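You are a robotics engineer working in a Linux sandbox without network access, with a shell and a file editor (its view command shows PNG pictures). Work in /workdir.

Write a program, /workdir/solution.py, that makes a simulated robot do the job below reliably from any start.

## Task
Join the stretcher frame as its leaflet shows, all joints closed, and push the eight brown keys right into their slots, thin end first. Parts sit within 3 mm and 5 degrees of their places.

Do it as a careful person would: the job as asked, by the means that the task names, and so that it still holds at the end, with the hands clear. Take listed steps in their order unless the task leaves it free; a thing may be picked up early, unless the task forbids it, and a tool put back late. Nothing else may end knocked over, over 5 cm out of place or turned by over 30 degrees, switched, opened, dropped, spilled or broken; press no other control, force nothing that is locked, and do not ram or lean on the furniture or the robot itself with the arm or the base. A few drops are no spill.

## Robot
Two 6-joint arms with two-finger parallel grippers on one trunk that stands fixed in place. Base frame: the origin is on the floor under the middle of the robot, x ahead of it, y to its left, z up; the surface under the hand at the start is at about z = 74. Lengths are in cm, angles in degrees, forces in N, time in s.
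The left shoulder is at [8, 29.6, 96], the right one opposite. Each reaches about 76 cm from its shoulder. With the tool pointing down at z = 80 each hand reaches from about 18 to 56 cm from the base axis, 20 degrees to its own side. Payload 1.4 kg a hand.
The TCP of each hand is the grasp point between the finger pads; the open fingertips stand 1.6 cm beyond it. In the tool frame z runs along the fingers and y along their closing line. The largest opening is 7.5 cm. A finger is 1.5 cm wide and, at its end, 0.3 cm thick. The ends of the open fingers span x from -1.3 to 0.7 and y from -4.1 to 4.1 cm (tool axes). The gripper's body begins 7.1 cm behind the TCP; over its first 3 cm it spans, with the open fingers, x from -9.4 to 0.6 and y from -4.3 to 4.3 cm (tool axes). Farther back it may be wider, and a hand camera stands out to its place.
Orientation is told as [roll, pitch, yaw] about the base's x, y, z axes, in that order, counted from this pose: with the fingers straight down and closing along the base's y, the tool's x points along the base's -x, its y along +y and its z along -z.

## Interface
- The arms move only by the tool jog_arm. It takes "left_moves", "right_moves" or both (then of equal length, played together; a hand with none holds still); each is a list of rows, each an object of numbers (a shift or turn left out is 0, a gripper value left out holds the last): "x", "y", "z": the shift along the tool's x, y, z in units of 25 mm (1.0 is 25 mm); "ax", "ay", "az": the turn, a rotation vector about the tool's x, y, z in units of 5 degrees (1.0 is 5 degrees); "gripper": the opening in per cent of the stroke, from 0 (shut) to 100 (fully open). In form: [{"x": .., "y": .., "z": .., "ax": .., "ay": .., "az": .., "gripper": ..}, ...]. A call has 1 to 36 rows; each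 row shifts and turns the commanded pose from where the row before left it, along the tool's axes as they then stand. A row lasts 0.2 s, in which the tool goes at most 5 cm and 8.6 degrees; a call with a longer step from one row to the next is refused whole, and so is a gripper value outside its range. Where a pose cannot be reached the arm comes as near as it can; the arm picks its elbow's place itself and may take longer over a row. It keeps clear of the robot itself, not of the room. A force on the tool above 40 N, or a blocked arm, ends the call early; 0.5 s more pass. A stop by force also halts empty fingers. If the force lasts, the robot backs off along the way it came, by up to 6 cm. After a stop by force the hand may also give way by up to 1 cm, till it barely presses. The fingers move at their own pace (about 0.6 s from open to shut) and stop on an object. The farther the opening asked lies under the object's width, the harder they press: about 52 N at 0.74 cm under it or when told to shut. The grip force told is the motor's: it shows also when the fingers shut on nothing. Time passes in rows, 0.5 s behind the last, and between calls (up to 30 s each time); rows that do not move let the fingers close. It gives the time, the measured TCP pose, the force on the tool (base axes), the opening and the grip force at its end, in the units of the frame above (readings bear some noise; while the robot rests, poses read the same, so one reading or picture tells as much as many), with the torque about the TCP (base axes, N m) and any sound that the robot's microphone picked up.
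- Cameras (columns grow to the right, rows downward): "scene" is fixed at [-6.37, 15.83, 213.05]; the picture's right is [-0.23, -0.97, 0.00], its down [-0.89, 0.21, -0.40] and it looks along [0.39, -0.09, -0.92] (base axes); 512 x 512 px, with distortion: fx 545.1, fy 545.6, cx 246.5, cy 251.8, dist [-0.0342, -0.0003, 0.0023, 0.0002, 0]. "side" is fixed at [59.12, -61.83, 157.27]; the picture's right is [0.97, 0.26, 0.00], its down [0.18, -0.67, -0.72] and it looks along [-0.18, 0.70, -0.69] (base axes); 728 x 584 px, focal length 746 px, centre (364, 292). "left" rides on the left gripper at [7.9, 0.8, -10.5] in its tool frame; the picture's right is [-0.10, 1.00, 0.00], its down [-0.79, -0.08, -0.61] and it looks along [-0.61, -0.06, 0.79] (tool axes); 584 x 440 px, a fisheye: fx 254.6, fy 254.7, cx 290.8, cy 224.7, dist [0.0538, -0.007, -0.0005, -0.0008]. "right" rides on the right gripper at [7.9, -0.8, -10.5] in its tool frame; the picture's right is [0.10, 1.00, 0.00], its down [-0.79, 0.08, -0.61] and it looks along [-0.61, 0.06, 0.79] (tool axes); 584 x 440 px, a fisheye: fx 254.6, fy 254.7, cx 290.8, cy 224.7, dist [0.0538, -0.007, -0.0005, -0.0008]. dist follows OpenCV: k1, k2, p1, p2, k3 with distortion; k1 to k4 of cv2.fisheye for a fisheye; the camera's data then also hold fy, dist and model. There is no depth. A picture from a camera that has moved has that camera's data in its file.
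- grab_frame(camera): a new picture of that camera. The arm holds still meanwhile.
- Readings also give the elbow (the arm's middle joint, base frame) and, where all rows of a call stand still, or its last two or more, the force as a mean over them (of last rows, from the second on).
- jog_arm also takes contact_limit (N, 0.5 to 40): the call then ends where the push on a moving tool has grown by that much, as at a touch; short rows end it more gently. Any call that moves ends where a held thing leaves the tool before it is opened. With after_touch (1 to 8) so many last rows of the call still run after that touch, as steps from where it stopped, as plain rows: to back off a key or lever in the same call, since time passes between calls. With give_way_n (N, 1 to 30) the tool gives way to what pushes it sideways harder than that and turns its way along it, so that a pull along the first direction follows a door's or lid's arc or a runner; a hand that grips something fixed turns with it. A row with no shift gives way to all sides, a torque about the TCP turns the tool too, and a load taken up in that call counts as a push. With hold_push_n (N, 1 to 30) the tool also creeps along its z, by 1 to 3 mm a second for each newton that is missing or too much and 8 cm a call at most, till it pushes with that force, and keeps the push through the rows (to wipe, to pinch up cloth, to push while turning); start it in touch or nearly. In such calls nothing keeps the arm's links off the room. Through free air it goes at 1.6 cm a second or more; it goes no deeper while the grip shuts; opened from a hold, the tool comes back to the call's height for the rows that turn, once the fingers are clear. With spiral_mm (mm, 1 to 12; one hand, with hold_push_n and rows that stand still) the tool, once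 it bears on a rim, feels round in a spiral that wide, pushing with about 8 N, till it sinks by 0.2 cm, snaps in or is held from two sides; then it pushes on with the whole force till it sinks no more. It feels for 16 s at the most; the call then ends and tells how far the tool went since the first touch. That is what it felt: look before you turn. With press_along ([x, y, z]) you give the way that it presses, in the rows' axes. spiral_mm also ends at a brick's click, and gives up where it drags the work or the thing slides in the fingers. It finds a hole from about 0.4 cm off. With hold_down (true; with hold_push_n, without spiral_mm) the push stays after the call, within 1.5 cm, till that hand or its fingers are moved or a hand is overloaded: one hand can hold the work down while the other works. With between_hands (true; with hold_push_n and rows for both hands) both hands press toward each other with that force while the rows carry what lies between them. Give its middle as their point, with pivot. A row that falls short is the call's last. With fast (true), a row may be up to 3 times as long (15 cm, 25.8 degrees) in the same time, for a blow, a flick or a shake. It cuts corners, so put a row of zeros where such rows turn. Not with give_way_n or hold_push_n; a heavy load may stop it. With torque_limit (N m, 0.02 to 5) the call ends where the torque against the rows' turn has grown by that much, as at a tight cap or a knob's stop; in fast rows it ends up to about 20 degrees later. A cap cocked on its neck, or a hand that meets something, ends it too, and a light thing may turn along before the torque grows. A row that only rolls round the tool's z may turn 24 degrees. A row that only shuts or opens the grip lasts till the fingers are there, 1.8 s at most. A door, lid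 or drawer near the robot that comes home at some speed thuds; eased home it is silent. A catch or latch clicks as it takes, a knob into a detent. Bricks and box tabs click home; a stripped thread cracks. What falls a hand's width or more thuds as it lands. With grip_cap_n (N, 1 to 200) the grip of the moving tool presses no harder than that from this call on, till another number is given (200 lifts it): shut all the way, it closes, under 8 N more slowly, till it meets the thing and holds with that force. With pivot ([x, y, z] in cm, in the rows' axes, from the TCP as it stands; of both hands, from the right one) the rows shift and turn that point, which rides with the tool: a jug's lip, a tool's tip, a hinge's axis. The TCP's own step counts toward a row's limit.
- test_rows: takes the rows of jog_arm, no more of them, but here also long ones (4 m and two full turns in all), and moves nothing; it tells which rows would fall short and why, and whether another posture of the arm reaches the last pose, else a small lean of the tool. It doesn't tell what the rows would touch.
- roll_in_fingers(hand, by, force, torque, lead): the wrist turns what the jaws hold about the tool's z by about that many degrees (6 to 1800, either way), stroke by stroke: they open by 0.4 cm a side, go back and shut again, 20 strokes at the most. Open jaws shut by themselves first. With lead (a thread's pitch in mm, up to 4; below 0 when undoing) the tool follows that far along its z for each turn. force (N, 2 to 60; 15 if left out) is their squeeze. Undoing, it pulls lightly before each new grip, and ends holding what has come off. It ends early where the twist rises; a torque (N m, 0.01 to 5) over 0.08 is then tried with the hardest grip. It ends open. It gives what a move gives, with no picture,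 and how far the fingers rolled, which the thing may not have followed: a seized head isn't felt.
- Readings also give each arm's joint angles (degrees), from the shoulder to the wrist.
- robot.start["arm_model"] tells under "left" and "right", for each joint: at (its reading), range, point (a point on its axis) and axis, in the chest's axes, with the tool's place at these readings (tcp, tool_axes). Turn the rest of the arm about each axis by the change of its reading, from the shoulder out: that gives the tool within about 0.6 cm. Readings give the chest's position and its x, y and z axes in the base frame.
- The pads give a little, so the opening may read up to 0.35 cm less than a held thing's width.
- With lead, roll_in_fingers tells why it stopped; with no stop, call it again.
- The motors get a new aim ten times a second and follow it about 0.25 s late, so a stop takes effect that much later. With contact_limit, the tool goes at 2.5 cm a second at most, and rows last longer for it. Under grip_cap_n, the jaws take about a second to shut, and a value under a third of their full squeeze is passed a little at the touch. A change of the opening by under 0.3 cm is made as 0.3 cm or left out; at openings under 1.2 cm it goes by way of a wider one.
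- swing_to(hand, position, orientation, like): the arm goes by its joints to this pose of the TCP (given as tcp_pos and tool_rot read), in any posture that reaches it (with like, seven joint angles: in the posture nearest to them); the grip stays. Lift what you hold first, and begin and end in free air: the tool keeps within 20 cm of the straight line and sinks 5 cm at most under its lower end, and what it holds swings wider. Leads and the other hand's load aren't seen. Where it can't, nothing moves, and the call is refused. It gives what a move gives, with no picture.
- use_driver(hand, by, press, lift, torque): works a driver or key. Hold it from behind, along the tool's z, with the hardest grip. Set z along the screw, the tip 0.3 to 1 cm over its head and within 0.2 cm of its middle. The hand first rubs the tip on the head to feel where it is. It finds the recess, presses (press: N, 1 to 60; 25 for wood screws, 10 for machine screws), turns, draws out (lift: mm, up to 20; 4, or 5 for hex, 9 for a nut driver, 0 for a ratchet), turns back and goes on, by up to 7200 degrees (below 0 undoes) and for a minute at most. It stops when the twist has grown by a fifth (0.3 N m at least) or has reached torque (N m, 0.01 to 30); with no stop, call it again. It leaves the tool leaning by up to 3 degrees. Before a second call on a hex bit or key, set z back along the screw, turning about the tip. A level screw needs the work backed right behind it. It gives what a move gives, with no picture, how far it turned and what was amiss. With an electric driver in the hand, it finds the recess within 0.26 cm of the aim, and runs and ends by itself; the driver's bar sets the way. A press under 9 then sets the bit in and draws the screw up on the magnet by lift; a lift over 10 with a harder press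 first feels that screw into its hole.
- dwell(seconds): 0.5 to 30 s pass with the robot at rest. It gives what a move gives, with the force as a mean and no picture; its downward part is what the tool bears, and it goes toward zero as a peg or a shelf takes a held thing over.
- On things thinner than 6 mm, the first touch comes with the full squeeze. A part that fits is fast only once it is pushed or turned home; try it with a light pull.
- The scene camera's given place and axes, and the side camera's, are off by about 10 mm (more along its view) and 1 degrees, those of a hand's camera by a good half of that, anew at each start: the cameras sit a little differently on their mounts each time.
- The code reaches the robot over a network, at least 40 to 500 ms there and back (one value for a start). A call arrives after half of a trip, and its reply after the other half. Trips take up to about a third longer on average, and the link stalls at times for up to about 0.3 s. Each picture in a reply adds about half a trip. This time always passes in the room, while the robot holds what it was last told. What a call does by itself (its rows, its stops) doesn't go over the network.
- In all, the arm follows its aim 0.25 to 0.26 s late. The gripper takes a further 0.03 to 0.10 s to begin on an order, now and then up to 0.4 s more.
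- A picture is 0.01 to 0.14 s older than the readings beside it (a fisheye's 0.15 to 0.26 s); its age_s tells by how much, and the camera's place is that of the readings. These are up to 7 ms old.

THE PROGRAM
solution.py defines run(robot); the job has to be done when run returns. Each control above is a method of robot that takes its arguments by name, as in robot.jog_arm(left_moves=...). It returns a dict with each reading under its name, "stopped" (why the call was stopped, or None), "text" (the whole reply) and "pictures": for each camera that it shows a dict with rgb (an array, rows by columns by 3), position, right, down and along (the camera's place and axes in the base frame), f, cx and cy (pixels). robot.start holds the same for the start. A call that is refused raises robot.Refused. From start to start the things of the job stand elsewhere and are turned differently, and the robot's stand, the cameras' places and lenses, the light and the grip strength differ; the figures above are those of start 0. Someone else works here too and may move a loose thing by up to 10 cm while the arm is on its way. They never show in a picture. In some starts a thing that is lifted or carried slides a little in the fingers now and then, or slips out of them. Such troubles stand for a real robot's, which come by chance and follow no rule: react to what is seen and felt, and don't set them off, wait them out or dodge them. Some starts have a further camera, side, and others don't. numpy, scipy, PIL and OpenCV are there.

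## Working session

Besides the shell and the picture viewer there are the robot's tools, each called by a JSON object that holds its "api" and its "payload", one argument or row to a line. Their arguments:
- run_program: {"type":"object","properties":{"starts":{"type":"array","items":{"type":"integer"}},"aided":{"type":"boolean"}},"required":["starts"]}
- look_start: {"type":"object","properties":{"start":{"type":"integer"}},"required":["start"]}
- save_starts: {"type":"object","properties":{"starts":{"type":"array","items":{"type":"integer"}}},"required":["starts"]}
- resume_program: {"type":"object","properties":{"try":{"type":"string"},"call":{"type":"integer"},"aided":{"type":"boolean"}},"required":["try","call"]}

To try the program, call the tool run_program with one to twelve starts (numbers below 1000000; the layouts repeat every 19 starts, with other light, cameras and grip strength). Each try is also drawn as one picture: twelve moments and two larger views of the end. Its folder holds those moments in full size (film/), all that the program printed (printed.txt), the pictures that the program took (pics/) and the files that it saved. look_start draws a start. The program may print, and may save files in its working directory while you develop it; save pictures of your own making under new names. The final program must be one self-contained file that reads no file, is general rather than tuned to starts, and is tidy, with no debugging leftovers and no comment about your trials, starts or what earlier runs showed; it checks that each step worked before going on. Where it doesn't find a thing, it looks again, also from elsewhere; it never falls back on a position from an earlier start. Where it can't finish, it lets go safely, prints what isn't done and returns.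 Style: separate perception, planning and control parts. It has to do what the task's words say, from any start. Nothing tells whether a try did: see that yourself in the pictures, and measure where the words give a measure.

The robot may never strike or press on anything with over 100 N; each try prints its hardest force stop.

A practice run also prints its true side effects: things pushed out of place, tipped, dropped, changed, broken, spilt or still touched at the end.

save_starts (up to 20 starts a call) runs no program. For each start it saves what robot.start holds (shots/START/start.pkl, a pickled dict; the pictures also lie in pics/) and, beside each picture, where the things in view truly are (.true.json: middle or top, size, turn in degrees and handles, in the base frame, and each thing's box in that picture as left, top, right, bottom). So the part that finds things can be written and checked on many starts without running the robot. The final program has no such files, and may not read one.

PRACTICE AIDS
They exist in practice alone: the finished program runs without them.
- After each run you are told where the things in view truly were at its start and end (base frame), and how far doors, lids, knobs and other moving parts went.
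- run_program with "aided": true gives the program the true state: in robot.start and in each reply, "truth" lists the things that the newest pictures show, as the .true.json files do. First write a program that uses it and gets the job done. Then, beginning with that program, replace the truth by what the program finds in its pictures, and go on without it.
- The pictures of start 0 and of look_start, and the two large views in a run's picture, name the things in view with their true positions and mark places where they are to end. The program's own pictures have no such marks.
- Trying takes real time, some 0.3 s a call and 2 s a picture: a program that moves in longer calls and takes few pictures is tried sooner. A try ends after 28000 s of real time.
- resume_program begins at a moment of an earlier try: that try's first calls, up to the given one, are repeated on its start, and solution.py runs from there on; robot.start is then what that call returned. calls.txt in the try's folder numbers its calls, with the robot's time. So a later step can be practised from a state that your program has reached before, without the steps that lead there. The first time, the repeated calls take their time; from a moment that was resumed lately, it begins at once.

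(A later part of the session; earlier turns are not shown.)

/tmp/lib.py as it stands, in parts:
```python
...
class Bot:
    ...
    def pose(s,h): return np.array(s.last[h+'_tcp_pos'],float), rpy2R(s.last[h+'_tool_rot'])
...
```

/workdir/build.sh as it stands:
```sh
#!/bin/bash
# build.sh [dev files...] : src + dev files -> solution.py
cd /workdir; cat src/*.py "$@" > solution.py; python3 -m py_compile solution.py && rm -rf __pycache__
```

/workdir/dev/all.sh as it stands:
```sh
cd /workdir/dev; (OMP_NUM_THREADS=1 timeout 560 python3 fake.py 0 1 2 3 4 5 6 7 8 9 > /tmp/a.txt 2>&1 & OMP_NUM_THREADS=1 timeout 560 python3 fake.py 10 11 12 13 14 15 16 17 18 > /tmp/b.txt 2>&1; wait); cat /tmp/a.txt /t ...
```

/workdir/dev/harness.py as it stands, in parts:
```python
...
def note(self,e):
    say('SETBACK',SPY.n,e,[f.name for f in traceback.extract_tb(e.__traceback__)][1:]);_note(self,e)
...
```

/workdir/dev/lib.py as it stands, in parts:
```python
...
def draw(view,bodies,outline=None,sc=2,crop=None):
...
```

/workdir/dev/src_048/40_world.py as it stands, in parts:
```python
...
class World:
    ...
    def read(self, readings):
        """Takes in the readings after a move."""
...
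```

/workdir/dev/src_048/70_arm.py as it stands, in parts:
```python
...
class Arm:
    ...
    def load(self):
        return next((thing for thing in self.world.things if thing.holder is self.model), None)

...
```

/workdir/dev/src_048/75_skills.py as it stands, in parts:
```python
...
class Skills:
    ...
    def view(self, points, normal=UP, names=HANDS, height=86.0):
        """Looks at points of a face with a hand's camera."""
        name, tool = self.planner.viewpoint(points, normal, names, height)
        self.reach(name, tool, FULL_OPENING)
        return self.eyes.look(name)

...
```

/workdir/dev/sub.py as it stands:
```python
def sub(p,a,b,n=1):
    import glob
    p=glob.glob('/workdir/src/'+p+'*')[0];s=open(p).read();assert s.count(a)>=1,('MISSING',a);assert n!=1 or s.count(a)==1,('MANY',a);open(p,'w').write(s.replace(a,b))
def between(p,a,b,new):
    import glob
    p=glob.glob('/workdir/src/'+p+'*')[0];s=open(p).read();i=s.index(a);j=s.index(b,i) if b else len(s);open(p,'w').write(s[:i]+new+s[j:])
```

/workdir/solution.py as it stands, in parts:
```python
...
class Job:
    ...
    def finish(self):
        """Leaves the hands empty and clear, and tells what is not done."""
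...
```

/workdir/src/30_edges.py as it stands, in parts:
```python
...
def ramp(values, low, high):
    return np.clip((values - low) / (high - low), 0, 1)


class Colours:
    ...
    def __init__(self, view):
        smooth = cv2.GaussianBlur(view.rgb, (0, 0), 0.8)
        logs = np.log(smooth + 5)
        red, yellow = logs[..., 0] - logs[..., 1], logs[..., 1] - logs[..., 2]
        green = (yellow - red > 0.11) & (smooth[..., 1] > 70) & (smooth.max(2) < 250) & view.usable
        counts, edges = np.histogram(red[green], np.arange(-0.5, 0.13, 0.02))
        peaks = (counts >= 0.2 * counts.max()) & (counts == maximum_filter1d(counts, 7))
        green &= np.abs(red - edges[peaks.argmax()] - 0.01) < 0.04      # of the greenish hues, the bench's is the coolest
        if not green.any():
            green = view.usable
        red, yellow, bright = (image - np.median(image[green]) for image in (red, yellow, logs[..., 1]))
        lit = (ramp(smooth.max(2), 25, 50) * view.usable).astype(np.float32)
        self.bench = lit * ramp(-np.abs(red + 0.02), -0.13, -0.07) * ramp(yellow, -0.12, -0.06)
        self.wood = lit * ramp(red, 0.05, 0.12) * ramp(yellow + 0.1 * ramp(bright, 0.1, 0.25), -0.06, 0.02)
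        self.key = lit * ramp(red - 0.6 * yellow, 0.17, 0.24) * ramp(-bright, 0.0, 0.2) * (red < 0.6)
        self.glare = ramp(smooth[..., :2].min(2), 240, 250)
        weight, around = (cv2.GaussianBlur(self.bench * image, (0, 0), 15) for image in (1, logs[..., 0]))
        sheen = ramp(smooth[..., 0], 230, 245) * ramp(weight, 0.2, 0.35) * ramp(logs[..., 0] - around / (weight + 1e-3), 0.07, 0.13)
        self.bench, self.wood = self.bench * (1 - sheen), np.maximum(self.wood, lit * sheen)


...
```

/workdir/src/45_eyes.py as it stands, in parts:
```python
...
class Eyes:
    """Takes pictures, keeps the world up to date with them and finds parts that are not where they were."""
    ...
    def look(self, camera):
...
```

```bash
cd /workdir && cat src/45_eyes.py
```

```text
# ======================================================================================
# Perception: the bench's free area, and keeping every part in sight
# ======================================================================================

CELL = 0.25
MAP_X, MAP_Y = np.arange(5, 100, CELL), np.arange(-70, 80, CELL)
SURE_HEIGHT, TALLEST = 79.5, 93.0       # an unknown thing is taken to reach the first, and may reach the second
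KEY_HEIGHTS = KEY_THICK / 2 + np.array([TABLE_Z + RACK_TOP, TABLE_Z, BAR_TOP, TABLE_Z + RACK_PLATE])


def cells_of(points):
    """Index of the map's cells under points."""
    return tuple(np.clip(((points[..., k] - axis[0]) / CELL + 0.5).astype(np.int32), 0, len(axis) - 1)
                 for k, axis in enumerate((MAP_X, MAP_Y)))


class Terrain:
    """Where the bench is bare, and how high the things that aren't the job's may reach, from a scene picture."""

    def __init__(self, view, things):
        bare = self.bare_pixels(view, things)
        self.top = np.full((len(MAP_X), len(MAP_Y)), TALLEST, np.float32)
        for z in (90, 87, 84, 82, SURE_HEIGHT, TABLE_Z):
            self.top[overhead(view, bare, MAP_X, MAP_Y, z) > 0.5] = z
        green = overhead(view, view.colours.bench, MAP_X, MAP_Y, TABLE_Z) > 0.5
        green = cv2.morphologyEx(green.astype(np.uint8), cv2.MORPH_OPEN, disc(2))
        columns = green.sum(0) * CELL > 15
        if not columns.any():
            raise Setback("the bench can't be made out")
        ys, starts = MAP_Y[columns], MAP_X[green.argmax(0)[columns]]
        lines = lattice(np.arange(10, 45, 0.2), np.linspace(-0.06, 0.06, 25))
        votes = np.exp(-((lines[:, :1] + lines[:, 1:] * ys - starts) / 0.3) ** 2).sum(1)
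        front, slope = lines[votes.argmax()]
        inward = MAP_X[:, None] - front - slope * MAP_Y
        self.bench = (self.top == TABLE_Z) & (inward > 0) & (MAP_Y > ys.min()) & (MAP_Y < ys.max())
        self.top[inward < 1.5] = TABLE_Z

    @staticmethod
    def bare_pixels(view, things):
        """The pixels that show the bench or a known part. A shiny thing's wall mirrors the bench, but dimly."""
        bench, light = view.colours.bench, view.rgb[..., 1]
        known = cv2.dilate(silhouette(view, things), disc(3)) > 0
        bare = cv2.morphologyEx(((bench > 0.5) | known).astype(np.uint8), cv2.MORPH_CLOSE, disc(3))
        dim = light * cv2.GaussianBlur(bench, (0, 0), 15) < 0.85 * cv2.GaussianBlur(bench * light, (0, 0), 15)
        bare[dim & ~known & (cv2.erode(bare, disc(7)) == 0)] = 0
        bare = cv2.morphologyEx(bare, cv2.MORPH_CLOSE, disc(2))
        return cv2.morphologyEx(bare, cv2.MORPH_OPEN, disc(3)) * view.usable


class Eyes:
    """Takes pictures, keeps the world up to date with them and finds parts that are not where they were."""

    def __init__(self, robot):
        self.robot, self.world = robot, World(robot.start)
        self.terrain = None

    def look(self, camera):
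        world = self.world
        view = world.view_of(camera, self.robot.grab_frame(camera=camera)["pictures"][camera])
        misfits = world.observe(view, world.things)
        if self.regroup(view, view.seen + misfits):
            view.seen = []
            misfits = world.observe(view, world.things)
        found = [thing for thing in misfits if self.follow(view, thing)]
        found += self.find_lost(view)
        if found:
            world.observe(view, found, wary=False)
        self.tell_apart(view)
        view.misfits = [thing for thing in misfits if thing not in view.seen]
        return view

    def survey(self):
        """Looks at the whole bench from the fixed camera."""
        view = self.look("scene")
        if self.terrain is None or not any(thing.lost for thing in self.world.all):
            self.terrain = Terrain(view, self.world.things)

    def regroup(self, view, shown):
        """Where the joined bars fit badly, tries whether they have been pushed as a whole; tells whether they have."""
        world = self.world
        bars = [bar for bar in world.joined if bar.shape is not KEY and not (bar.holder or bar.lost)]
        if not view.hand or not any(bar.shown > 40 and bar.share < 0.72 for bar in bars if bar in shown):
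            return False
        scenery = [Body(body.shape, body.pose, body.rides, traced=False) for body in view.bodies if body not in world.joined]

        def fitted(motion):
            bodies = [Body(bar.shape, motion @ bar.pose) for bar in bars]
            fit(view, bodies + scenery, bodies, spread_of(*(0.3, 0.3, 0.002, 0.02, 0.02, 1.5) * len(bars)))
            return sum(body.matched for body in bodies) / max(sum(body.shown for body in bodies), 1)

        group = [Body(bar.shape, bar.pose) for bar in bars]
        middle = np.mean([bar.pose[:3, 3] for bar in bars], 0)
        motion = align(view, group + scenery, group, np.array((2.5, 2.5, 0, 0, 0, 4)), middle)
        if fitted(motion) < fitted(np.eye(4)) + 0.1:
            return False
        for bar in bars:
            bar.pose = motion @ bar.pose
            world.loosen([bar], (0.3, 0.3, 0, 0, 0, 1.5))
        world.loosen(bars, (0.5, 0.5, 0, 0, 0, 2))
        return True

    def follow(self, view, thing):
        """Tries for a thing that doesn't fit its place whether it lies close by; it is lost if it is plainly gone."""
        if thing.holder:
            return self.follow_load(view, thing)
        if thing.shown < 15 or not (view.hand or absent(view, thing)):
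            return False
        shapes = [thing.shape.kind, ROLLED[thing.shape.kind]] if thing.tumbled else [thing.shape]
        body = best_fit(view, shapes, thing.pose, [body for body in view.bodies if body is not thing])
        if view.hand and body.share > 0.7 and body.matched >= 15:
            self.world.unsettle(thing)
            if not thing.host:
                thing.shape, thing.pose = body.shape, body.pose
            return True
        if thing.shape is RACK:
            gone = view.hand and thing.shown >= 100 and body.share < 0.3
        else:
            loose_bar = thing.shape is not KEY and thing not in self.world.joined
            unlike = view.hand and loose_bar and thing.shown >= 40 and body.share < 0.5
            gone = unlike or (not thing.driven and absent(view, thing))
        if gone:
            self.world.lose(thing)
            self.world.update(view)
        return False

    def follow_load(self, view, thing):
        """Finds a part that has slid or tipped in the fingers."""
        tool, others = thing.holder.tool, [body for body in view.bodies if body is not thing]
        tip = 15 if thing.shape is KEY else 5
        slips = lattice([0], [0], (0, 0.5) if thing.shape is KEY else (0, 0.7, 1.4, 2.1), [0], (0, tip, -tip), [0])
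        bodies = [snapped(view, thing.shape, tool @ nudged(pose(), slip) @ thing.grip, others,
                          (0.8, 0.03, 0.4, 0.3, tip / 2, 0.3)) for slip in slips]
        body = max(bodies, key=lambda body: body.merit + 0.2 * (body is bodies[0]))
        if body.share > 0.7:
            thing.grip = inverse(tool) @ body.pose
            self.world.carry()
        self.world.unsettle(thing)
        return True

    def find_lost(self, view):
        """Searches a picture for the lost things: near their last place, or all over the bench."""
        found = []
        for group in ([self.world.rack], self.world.longs, self.world.pieces, self.world.keys):
            lost = [thing for thing in group if thing.lost]
            if not lost:
                continue
            if group is self.world.keys and not self.world.rack.lost and all(key.pose is None for key in lost):
                centre, radius = self.world.rack.pose[:3, 3], 12
            elif view.hand:
                centre, radius = apply(view.pose, (0, 0, view.pose[2, 3] - TABLE_Z)), 22
            else:
                centre, radius = np.array([52.0, 8.0]), 50
            for body in sorted(self.sightings(view, lost, centre, radius), key=lambda b: -b.merit):
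                if lost and self.may_lie(body.shape, body.pose):
                    thing = min(lost, key=lambda t: 0 if t.pose is None else norm(t.pose[:2, 3] - body.pose[:2, 3]))
                    self.adopt(view, thing, body)
                    found.append(thing)
                    lost.remove(thing)
        return found

    def sightings(self, view, lost, centre, radius):
        """Yields the bodies like the lost things that a picture shows beside those that are accounted for."""
        shape = lost[0].shape.kind
        shapes = [SHORT, BRACE] if shape in (SHORT, BRACE) else [shape]
        shapes += [ROLLED[thing.shape.kind] for thing in lost if thing.tumbled]
        for thing in lost:
            if view.hand and thing in self.world.joined and shape is not KEY:
                body = snapped(view, thing.shape, thing.pose, view.bodies)
                if body.share > 0.7 and body.matched >= 40:
                    yield body
        for height in KEY_HEIGHTS if shape is KEY else [rest_height(shape)]:
            for rough in itertools.islice(search(view, shapes[0], height, view.bodies, centre, radius), 14):
                if not self.may_lie(shape, rough):
                    continue
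                body = max((best_fit(view, shapes, rough @ flat(0, 0, 0, end), view.bodies)
                            for end in ((0, 180) if shape is KEY else (0,))), key=lambda body: body.merit)
                if body.merit > (0.5 if view.hand else 0.25 if shape is RACK else 0.4) and body.matched >= 8:
                    yield body

    def stray(self, view, centre):
        """The rough pose of the unknown brown patch nearest to a point: a key that leans or stands on its edge."""
        step, height = 0.1, TABLE_Z + 0.9
        xs, ys = centre[:2, None] + np.arange(-11, 11, step)
        cells = lattice(xs, ys, [height])
        known = silhouette(view, [Body(RAILS, body.pose) if body.shape is RACK else body for body in view.bodies])
        brown = view.colours.key * (cv2.dilate(known, disc(2)) == 0) * view.usable
        brown = (overhead(view, brown, xs, ys, height) > 0.5) & self.terrain.bench[cells_of(cells)].reshape(len(xs), -1)
        count, labels = cv2.connectedComponents(cv2.morphologyEx(brown.astype(np.uint8), cv2.MORPH_OPEN, disc(1)))
        options = []
        for patch in (cells[labels.ravel() == k] for k in range(1, count)):
            axis = np.linalg.eigh(np.cov(patch[:, :2].T))[1][:, 1]
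            if len(patch) * step ** 2 > 1.0 and np.ptp(patch[:, :2] @ axis) < 3 * KEY_HALF:
                options.append(flat(*patch.mean(0), np.degrees(np.arctan2(axis[1], axis[0]))))
        return min(options, key=lambda where: norm(where[:3, 3] - centre), default=None)

    def may_lie(self, shape, where):
        """Whether there is room for a thing at this pose and, for a key, something for it to lie on."""
        spine = apply(where, lattice(np.linspace(-0.7, 0.7, 9) * shape.half[0], [0], [0]))
        support = TABLE_Z
        for other in self.world.things:
            local = np.abs(apply(inverse(other.pose), spine))
            over = (local[:, :2] < other.shape.core[:2]).all(1) & (other.holder is None)
            if over.any() and (shape is KEY) == (other.shape is KEY):
                return False
            if over[4]:
                on_rail = abs(local[4, 1] - RAIL_AT) < RAIL_WIDTH / 2
                support = TABLE_Z + (RACK_TOP if on_rail else RACK_PLATE) if other.shape is RACK else BAR_TOP
        if shape is not KEY:
            return True
        ring = cells_of(apply(where, lattice((-2.5, 0, 2.5), (-2, 2), [0])))
        if support == TABLE_Z and (self.terrain is None or self.terrain.bench[ring].mean() < 0.8):
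            return False
        return abs(where[2, 3] - KEY_THICK / 2 - support) < 0.1

    def adopt(self, view, thing, body):
        """Takes a body that was found in a picture for a lost thing."""
        where = body.pose
        if thing.pose is not None and thing.shape is not KEY and where[:3, 0] @ thing.pose[:3, 0] < 0:
            where = where @ flat(0, 0, 0, 180)
        rough = 3.0 if thing.pose is None else 1.5
        fallen = thing.shape is KEY and thing.pose is not None and where[2, 3] > TABLE_Z + KEY_THICK
        askew = (0.3, 4, 4) if fallen else (0.003, 0.02, 0.02)
        if thing.pose is None:
            thing.shape = body.shape
        elif thing.tumbled:
            thing.shape = thing.shape.kind if body.shape is body.shape.kind else ROLLED[thing.shape.kind]
            where = level(where, rest_height(thing.shape))
        self.world.put(thing, where, (rough, rough, *askew, 6))
        thing.facing = min(thing.facing, 1.0)
        self.world.update(view)

    def tell_apart(self, view):
        """Gathers evidence on which bar is stamped, which piece is the brace and where the holes face."""
        world = self.world
        seen = [thing for thing in view.seen if not (thing.holder or thing.lost or thing.tumbled)]
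        for bar in set(seen) & set(world.longs):
            bar.stamp = max(bar.stamp, stamp_cue(view, bar))
        if not self.brace_known() and all(piece.shape is piece.shape.kind for piece in world.pieces):
            for piece in set(seen) & set(world.pieces):
                others = [body for body in view.bodies if body is not piece]
                brace, short = (snapped(view, shape, piece.pose, others) for shape in (BRACE, SHORT))
                piece.narrow += (brace.merit - short.merit) * min(short.shown / 100, 1)
            for piece in world.pieces:
                shape = BRACE if piece is max(world.pieces, key=lambda p: p.narrow) else SHORT
                if shape is not piece.shape and not piece.lost:
                    world.loosen([piece], (0.3, 0.3, 0, 0, 0, 1))
                piece.shape = shape
        for bar in seen:
            if view.hand and bar.shape in (LONG, SHORT):
                bar.facing = min(bar.facing + hole_cue(view, bar), 8.0)
                if bar.facing < 0 and not any(key.host is bar for key in world.keys):
                    bar.pose, bar.facing = bar.pose @ flat(0, 0, 0, 180), -bar.facing

    def brace_known(self):
        second, first = sorted(piece.narrow for piece in self.world.pieces)[1:]
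        return first - second > 0.8

    def stamp_known(self):
        other, stamped = sorted(bar.stamp for bar in self.world.longs)
        return stamped > 0.025 and stamped > 2 * other
```

```bash
cd /workdir && python3 - <<'E'
exec(open('dev/sub.py').read())
sub('30','''        weight, around = (cv2.GaussianBlur(self.bench * image, (0, 0), 15) for image in (1, logs[..., 0]))
        sheen = ramp(smooth[..., 0], 230, 245) * ramp(weight, 0.2, 0.35) * ramp(logs[..., 0] - around / (weight + 1e-3), 0.07, 0.13)
        self.bench, self.wood = self.bench * (1 - sheen), np.maximum(self.wood, lit * sheen)
''','''        if not view.fisheye:
            weight, around = (cv2.GaussianBlur(self.bench * image, (0, 0), 15) for image in (1, logs[..., 0]))
            excess = logs[..., 0] - around / (weight + 1e-3)
            sheen = ramp(smooth[..., 0], 230, 245) * ramp(weight, 0.2, 0.35) * ramp(excess, 0.07, 0.13)
            self.bench, self.wood = self.bench * (1 - sheen), np.maximum(self.wood, lit * sheen)
''')
E
cat > /tmp/t.py <<'E'
exec(open('/workdir/dev/lib.py').read())
from PIL import Image
st=pickle.load(open('/workdir/shots/85/start.pkl','rb'))
f='/workdir/runs/048_start85/pics/004_scene.png';p=json.load(open(f[:-3]+'json'));p['rgb']=np.array(Image.open(f).convert('RGB'))
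class R:
    start=st
    def grab_frame(s,camera): return {'pictures':{'scene':p}}
E=Eyes(R());W=E.world
for k in ('left','right'): st[k+'_joint angles']=list(st[k+'_joint angles']);st[k+'_joint angles'][0]=70 if k=='left' else -70
W.read(st)
v=E.look('scene');print([None if t.lost else np.round(t.pose[:2,3],1).tolist() for t in W.all])
c=v.colours
crop=(60,110,400,340)
a=draw(v,v.bodies,sc=3,crop=crop)
m=(np.dstack([c.key,c.bench,c.wood])*255).astype(np.uint8)
m=cv2.resize(m[crop[1]:crop[3],crop[0]:crop[2]],None,fx=3,fy=3,interpolation=cv2.INTER_NEAREST)
cv2.imwrite('/workdir/pics/m.png',np.vstack([a,m]))
T=json.load(open('/workdir/shots/85/pics/000_scene.true.json'));T=T['things'] if isinstance(T,dict) else T
for t in T: print(t['name'],t['centre'],t.get('yaw'))
E
python3 /tmp/t.py
```

```text
[[38.3, -18.2], [60.5, 8.3], None, [43.5, 15.8], [28.3, 10.7], None, [36.2, -22.0], [46.5, -20.9], [41.3, -21.5], [31.0, -22.6], None, None, None, None]
stamped stretcher bar [64.3, 7.3, 75.7] 91.0
long stretcher bar [31.5, 17.7, 75.7] 93.0
short stretcher bar [47.3, 15.2, 75.7] 73.0
short stretcher bar [43.2, 47.9, 75.7] 102.0
cross brace [57.3, 39.2, 75.7] 76.0
canvas key [33.5, -15.3, 75.9] -174.0
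canvas key [34.4, -23.3, 75.9] -174.0
canvas key [38.7, -14.8, 75.9] -174.0
canvas key [39.5, -22.8, 75.9] -174.0
canvas key [43.9, -14.3, 75.9] -174.0
canvas key [44.7, -22.2, 75.9] -174.0
canvas key [49.1, -13.7, 75.9] -174.0
canvas key [49.9, -21.7, 75.9] -174.0
key rest [41.7, -19.0, 74.8] -84.0
green small tube [49.4, -40.4, 75.4] -90.0
black small tube [54.6, -40.4, 75.4] -90.0
```

View /workdir/pics/m.png

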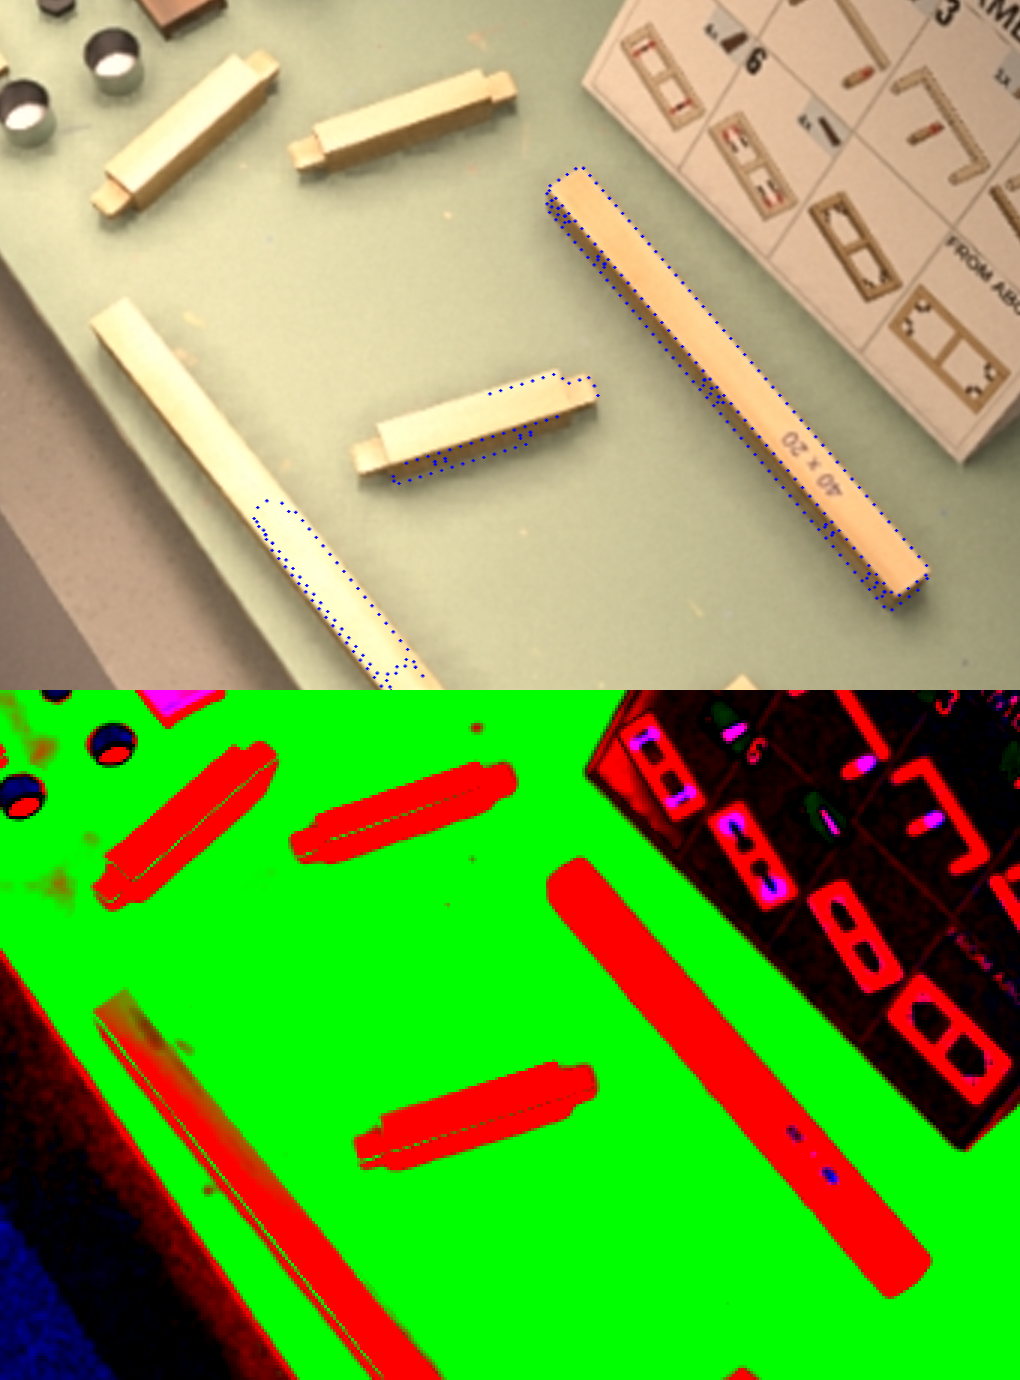

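```bash
cd /workdir && cat src/80_job.py; cat dev/opt.py; (bash dev/all.sh > /tmp/all.txt 2>&1 &)
```

```text
# ======================================================================================
# The job
# ======================================================================================

MOST_STEPS = 160
SURE_FACING = 1.5
SEARCH_AREAS = lattice((38, 58), (-25, -5, 15, 35, 50), [TABLE_Z])


class Job:
    """Does, step by step, the first thing on the leaflet that is not yet seen to be done."""

    def __init__(self, robot):
        self.eyes = Eyes(robot)
        self.world, self.planner = self.eyes.world, Planner(self.eyes)
        self.skills = Skills(robot, self.planner)
        self.tries = Counter()
        self.tip_sides = {}         # to which side each bar that has rolled over is to be tipped
        self.frame = None           # known once the stamped bar lies at the site
        self.checked = False        # nothing was touched since the last look over the whole frame
        self.keying = False         # the frame was seen to be closed, so the keys are next

    def may_try(self, limit, *what):
        self.tries[what] += 1
        return self.tries[what] <= limit

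    def run(self):
        try:
            for _ in range(MOST_STEPS):
                try:
                    self.skills.recover(self.frame)
                    steps = (self.find_parts, self.get_acquainted, self.right_bars, self.join, self.key_up, self.close_up)
                    if not any(step() for step in steps):
                        break
                except Setback as setback:
                    self.note(setback)
        except GiveUp as reason:
            print("Stopped:", reason)
        self.finish()

    def note(self, setback):
        self.planner.shunned += self.skills.aimed
        if not self.may_try(40, "setback"):
            raise GiveUp(setback)

    def find_parts(self):
        for thing in self.world.all:
            if thing.lost and self.may_try(24, "find", thing):
                self.look_for(thing, self.tries["find", thing])
                for other in self.world.things:
                    del self.tries["find", other]
                return True
            if thing.lost and thing.shape is not KEY:
                raise GiveUp("a part can't be found")
        return False

    def look_for(self, thing, turn):
        """Looks for a lost part: by turns where it last was, from the fixed camera, and all over the bench."""
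        thing.tumbled |= turn > 2 and thing.shape.kind in ROLLED and self.planner.site is not None
        if turn % 4 == 2 or self.eyes.terrain is None:
            return self.skills.survey()
        last = thing.pose if thing.pose is not None else self.world.rack.pose
        if turn in (1, 3, 5, 9, 13) and last is not None:
            centre = level(last, TABLE_Z)[:3, 3]
        else:
            self.tries["area"] += 1
            centre = SEARCH_AREAS[7 * self.tries["area"] % len(SEARCH_AREAS)]
        view = self.skills.view(centre + lattice((-8, 0, 8), (-8, 0, 8), [0]), height=88.0)
        if thing.lost and thing.shape is KEY and thing.pose is not None and turn > 1:
            self.topple(thing, self.eyes.stray(view, centre))

    def topple(self, key, stray):
        """Makes a key that leans or stands on its edge lie flat, so that it can be found and taken."""
        if stray is not None and self.may_try(6, "topple", key):
            key.pose, self.checked = stray, False
            self.tries["find", key] = 2
            self.skills.rake(self.frame, *self.planner.rake_for(stray))

    def get_acquainted(self):
        """Looks closely at the parts with both hands, which also shows the arms' errors; then chooses the site."""
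        world, eyes = self.world, self.eyes
        if self.planner.site is not None:
            return False
        for name, things in (("right", world.keys), ("left", world.longs + world.pieces)):
            if self.may_try(3, "first looks", name):
                points = np.array([thing.pose[:3, 3] for thing in things if not thing.lost] or [world.rack.pose[:3, 3]])
                self.skills.view(points, names=[name], height=92.0 - 2 * self.tries["first looks", name])
                return True
        for thing in world.longs + world.pieces:
            known = eyes.stamp_known() if thing.shape is LONG else eyes.brace_known()
            if not known and self.may_try(2, "kind", thing):
                self.skills.view(apply(thing.pose, footprint(thing.shape) * (1, 1, -1)))
                return True
            if self.see_holes(thing, "first"):
                return True
        self.skills.survey()
        self.planner.choose_site()
        return True

    def see_holes(self, bar, occasion):
        """Looks at the face in which a bar's holes are believed to be, unless they were seen."""
        if bar.shape is BRACE or bar.facing >= SURE_FACING or not self.may_try(3, "holes", bar, occasion):
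            return False
        holes = bar.shape.holes[np.abs(bar.shape.holes[:, 0]) < CORNER_AT - 1]
        self.skills.view(apply(bar.pose, holes), bar.pose[:3, 1], height=84.0)
        return True

    def right_bars(self):
        """Tips a bar that has rolled onto its side back, to the side from which it came."""
        for bar in self.world.longs + self.world.pieces:
            if bar.shape is bar.shape.kind:
                self.tip_sides.pop(bar, None)
            elif not self.may_try(16, "tip", bar):
                raise GiveUp("a bar lies on its side")
            elif bar not in self.tip_sides:
                view = self.skills.view(apply(bar.pose, footprint(bar.shape) * (0.7, 1, -1)))
                self.tip_sides[bar] = 1 if holes_on_top(view, bar) else -1
                return True
            else:
                side = self.tip_sides[bar]
                way, zones = self.planner.tipping_for(bar, side)
                for blocker in self.planner.lying_in(zones, bar):
                    return self.bring(blocker, clear=zones)
                return self.bring(bar, [way], finish=functools.partial(self.skills.tip_over, side=side))
        return False

    def join(self):
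        """The stamped bar, the short bars, the brace and the other long bar, in this order."""
        world, planner, frame = self.world, self.planner, Frame(self.world)
        stamped, closing = frame.stamped, frame.closing
        frame.keep_solid()
        if self.keying and self.frame and not (self.checked or frame.entered(closing)):
            return self.look_over()
        off = difference(stamped.pose, planner.site)
        begun = any(map(frame.entered, frame.pieces)) and self.frame
        placed = begun or (norm(off[:2]) < (2.0 if self.frame else 0.4) and abs(off[5]) < (6 if self.frame else 1.5))
        self.frame, world.joined = (frame, frame.bars()) if placed else (None, [])
        world.joined += [key for key in frame.keys if key.host]
        if not begun and closing in planner.lying_in(planner.lanes() + zones_at(LONG, planner.site)):
            return self.bring(closing, [[planner.waiting_place()]])
        if not placed:
            return self.bring(stamped, [[planner.site]])
        if not frame.entered(closing):
            if self.see_holes(stamped, "laid"):
                return True
            for piece in frame.pieces:
                if not frame.lined_up(piece, STAGING_GAP + 1.0):
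                    return self.bring(piece, [[frame.place_of(piece, STAGING_GAP)]])
                if not frame.entered(piece):
                    return self.see_holes(piece, "laid") or self.see_joint(piece) or self.slide(piece)
            if not self.checked:
                return self.look_over()
            piece = frame.astray()
            if piece and self.may_try(3, "straighten", piece, self.tries["slide", closing]):
                return self.slide(piece)
            if not frame.lined_up(closing, planner.wait - FRAME_DEPTH + 4):
                gaps = (planner.wait - FRAME_DEPTH, STAGING_GAP + 0.5)
                return self.bring(closing, [[frame.place_of(closing, gap)] for gap in gaps])
            return self.see_holes(closing, "laid") or self.slide(closing)
        if not self.keying:
            self.keying = not self.close_up()
            return True
        adrift = abs(planner.drift(frame)) > 3 and not all(map(frame.keyed, frame.slots)) and planner.press_for(frame)[2] > 0
        return (frame.openness() > 0.8 or adrift) and self.may_try(16, "press again") and self.press()

    def see_joint(self, piece):
        """After a slide that has failed, takes a fresh look at the joint."""
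        failures, stamped = self.tries["slide", piece], self.frame.stamped
        if not failures or not self.may_try(1, "joint", piece, failures):
            return False
        self.world.unsettle(stamped)
        self.world.unsettle(piece)
        around = lattice(self.frame.homes[piece][0, 3] + np.array([-2, 2]), (-1.6, 1.6, 5), [1])
        self.skills.view(apply(stamped.pose, around))
        return True

    def look_over(self):
        """Looks over the frame, one end after the other."""
        self.skills.jolt(self.frame)
        for key in self.world.keys:
            if key.host:
                self.world.loosen([key], (0.08, 0.04, 0, 0, 0, 1.5), key.pose)
        for side in (1, -1):
            self.skills.view(apply(self.frame.stamped.pose, lattice(side * np.array([13.2, 18.4]), (1.6, 15.2), [1])))
        self.checked = True
        return True

    def close_up(self):
        """Presses the frame shut if a joint is seen to be open."""
        if not self.checked:
            return self.look_over()
        allowed = 0.15 + 0.02 * self.tries["press", self.keying]
        return self.frame.openness() > allowed and self.may_try(5, "press", self.keying) and self.press()

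    def press(self):
        self.checked = False
        bar, grasp, farther = self.planner.press_for(self.frame)
        if grasp.blockers:
            return self.bring(grasp.blockers[0], clear=zones_at(LONG, bar.pose, 1.0))
        self.skills.press(self.frame, bar, grasp, farther)
        return True

    def slide(self, bar):
        frame = self.frame
        if not self.may_try(20, "slide", bar):
            raise GiveUp("a joint does not close")
        self.checked = False
        way = np.array([frame.place_of(bar, gap) for gap in np.linspace(0, frame.misfit(bar).gap, 4)])
        ends = [Zone(where, bar.shape.core[:2] + 0.2) for where in way]
        grasp = self.planner.hold_for([bar.pose, way[0]], holds_for(bar.shape)[0], bar)
        blockers = grasp.blockers + self.planner.lying_in(ends, bar, *frame.pieces, frame.closing)
        if blockers:
            return self.bring(blockers[0], clear=zones_at(bar.shape, way[0]) + zones_at(bar.shape, bar.pose, 1.0))
        self.skills.slide(frame, bar, grasp)
        return True

    def key_up(self):
        """The keys of the long bars, then those of the short bars."""
        frame, planner = self.frame, self.planner
        for number, slot in enumerate(frame.slots):
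            key = frame.key_in(slot)
            spare = [key for key in frame.keys if not key.lost and not key.host]
            done = frame.keyed(slot) and (slot.seats(key) or not self.may_try(2, "reseat", number))
            if done or not (key or spare) or not self.may_try(16, "slot", number):
                continue
            self.checked = False
            if key and slot.tip_of(key)[0] > KEY_HELD:
                grasp = planner.hold_for([slot.key_at(KEY_HOME)], squeezes_for(slot.corner), slot.bar, *frame.keys)
                if not self.skills.squeeze(frame, slot, key, grasp):
                    self.doubt_key(slot, key)
            elif key:
                grasp = planner.hold_for([key.pose, slot.key_at(KEY_ENTRY, True)], holds_for(KEY)[0], *frame.keys)
                self.skills.enter(self.skills.take(key, grasp.name, grasp.hold), frame, slot)
            else:
                key = min(spare, key=lambda k: norm(k.pose[:2, 3] - slot.key_at(0)[:2, 3]) + 20 * k.pose[2, 3]
                          + 30 * self.tries["take", k])
                self.bring(key, [[slot.key_at(KEY_READY, True), slot.key_at(KEY_ENTRY, True)]],
                           finish=lambda arm, _: self.skills.enter(arm, frame, slot))
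            return True
        return False

    def doubt_key(self, slot, key):
        """The jaws have missed a key that was left in its slot: it is looked for there once, then elsewhere."""
        if self.may_try(1, "missed", key, slot.bar, slot.at):
            self.skills.view(key.pose[None, :3, 3], unit(UP + slot.bar.pose[:3, 1]))
        else:
            self.world.lose(key)

    def free_key(self, key):
        """A key can't be taken as it lies: by turns it and what is around it are looked at, it is dragged and swept."""
        self.tries["take", key] += 1
        turn = self.tries["take", key] % 4
        if turn == 1 and key in self.skills.view(key.pose[None, :3, 3]).misfits:
            self.world.lose(key)
        elif turn == 2:
            self.skills.survey()
        elif turn == 3:
            self.skills.drag(key, *self.planner.drag_for(key))
        elif turn == 0:
            self.world.lose(key)
            self.topple(key, level(key.pose, TABLE_Z))
        return True

    def bring(self, thing, goals=(), clear=(), finish=None):
        """One step toward getting a part to a goal or, without goals, out of the zones to keep clear.

        At the goal it is laid down, unless finish tells what to do there.
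        """
        planner, skills = self.planner, self.skills
        if len(clear) > 12:
            raise GiveUp("the parts block each other")
        if len(goals) and not finish:
            zones = zones_at(thing.shape, goals[0][0])
            for blocker in planner.lying_in(zones, thing):
                return self.bring(blocker, clear=zones)
        route = Route(planner, thing, goals, clear)
        if not np.isfinite(route.onward).any():
            raise Setback("no hand reaches the place for a part")
        most_skew = max(23 - 7 * self.tries["take", thing], 8)
        plan = route.grasp(most_skew)
        if thing.shape is KEY and (not plan or self.tries["take", thing] % 8 == 3):
            return self.free_key(thing)
        plan = plan or planner.pull_for(thing, most_skew)
        if plan.blockers:
            around = [Zone(thing.pose, thing.shape.half[:2] + (2, 5))]
            return self.bring(plan.blockers[0], clear=[*clear, *around])
        if isinstance(plan, Pull):
            skills.pull(thing, plan)
            return True
        self.tries["take", thing] += 1
        arm = skills.take(thing, plan.name, plan.hold)
        skills.lift(arm)
        del self.tries["take", thing]
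        where, path, is_goal = route.destination(plan.name, plan.hold.final)
        skills.carry(arm, path)
        (finish if is_goal and finish else skills.lay)(arm, where)
        return True

    def finish(self):
        """Leaves the hands empty and clear, and tells what is not done."""
        for _ in range(3):
            try:
                self.skills.recover(self.frame)
                self.skills.park(*HANDS)
                break
            except Setback:
                continue
        frame = self.frame
        if not frame or not all(map(frame.entered, frame.homes)):
            print("Not done: the frame is not joined, and the keys are not in.")
            return
        missing = sum(not frame.keyed(slot) for slot in frame.slots)
        if frame.openness() > 0.3:
            print("Not done: a joint is not closed.")
        if missing:
            print(f"Not done: {missing} of the keys are not right in.")


def run(robot):
    Job(robot).run()
STOP_AT=1800
```

```bash
cd /workdir && grep -n "note\|Setback" dev/harness.py | head; cat dev/all.sh; sleep 200; cat /tmp/all.txt
```

```text
81:_note=Job.note
82:def note(self,e):
83:    say('SETBACK',SPY.n,e,[f.name for f in traceback.extract_tb(e.__traceback__)][1:]);_note(self,e)
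84:Job.note=note
cd /workdir/dev; (OMP_NUM_THREADS=1 timeout 560 python3 fake.py 0 1 2 3 4 5 6 7 8 9 > /tmp/a.txt 2>&1 & OMP_NUM_THREADS=1 timeout 560 python3 fake.py 10 11 12 13 14 15 16 17 18 > /tmp/b.txt 2>&1; wait); cat /tmp/a.txt /tmp/b.txt | sed 's/ site.*takes/ takes/' | cut -c1-170 | uniq | awk '/^  DROPPED|^  DRAG/{printf "%s",$0;next}{print}'
```

```bash
cd /workdir && sleep 45; cat /tmp/all.txt; pgrep -f fake.py
```

```text
0 takes 28 pulls 0 tips 0
1 takes 28 pulls 1 tips 0
2 takes 22 pulls 0 tips 0
3 takes 22 pulls 0 tips 0
4 takes 26 pulls 0 tips 0
5 takes 29 pulls 2 tips 0
6 takes 28 pulls 0 tips 0
7 takes 29 pulls 0 tips 0
8 takes 23 pulls 0 tips 0
9 takes 28 pulls 0 tips 0
10 takes 27 pulls 0 tips 0
11 takes 27 pulls 0 tips 0
12 takes 26 pulls 0 tips 0
13 takes 23 pulls 1 tips 0
14 takes 27 pulls 0 tips 0
15 takes 28 pulls 1 tips 0
16 takes 25 pulls 1 tips 0
17 takes 28 pulls 0 tips 0
18 takes 24 pulls 0 tips 0
```

```bash
cd /workdir && python3 - <<'E'
exec(open('dev/sub.py').read())
sub('80','''                except Setback as setback:
                    self.note(setback)
        except GiveUp as reason:
            print("Stopped:", reason)
        self.finish()
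''','''                except (Setback, ValueError) as setback:        # ValueError: a picture can't be evaluated
                    self.note(setback)
        except GiveUp as reason:
            print("Stopped:", reason)
        finally:
            self.finish()
''')
E
./build.sh dev/harness.py dev/opt.py; rm -rf dev/src_049; cp -r src dev/src_049; python3 -c "import ast;ast.parse(open('solution.py').read())"
```

```text
(no output)
```

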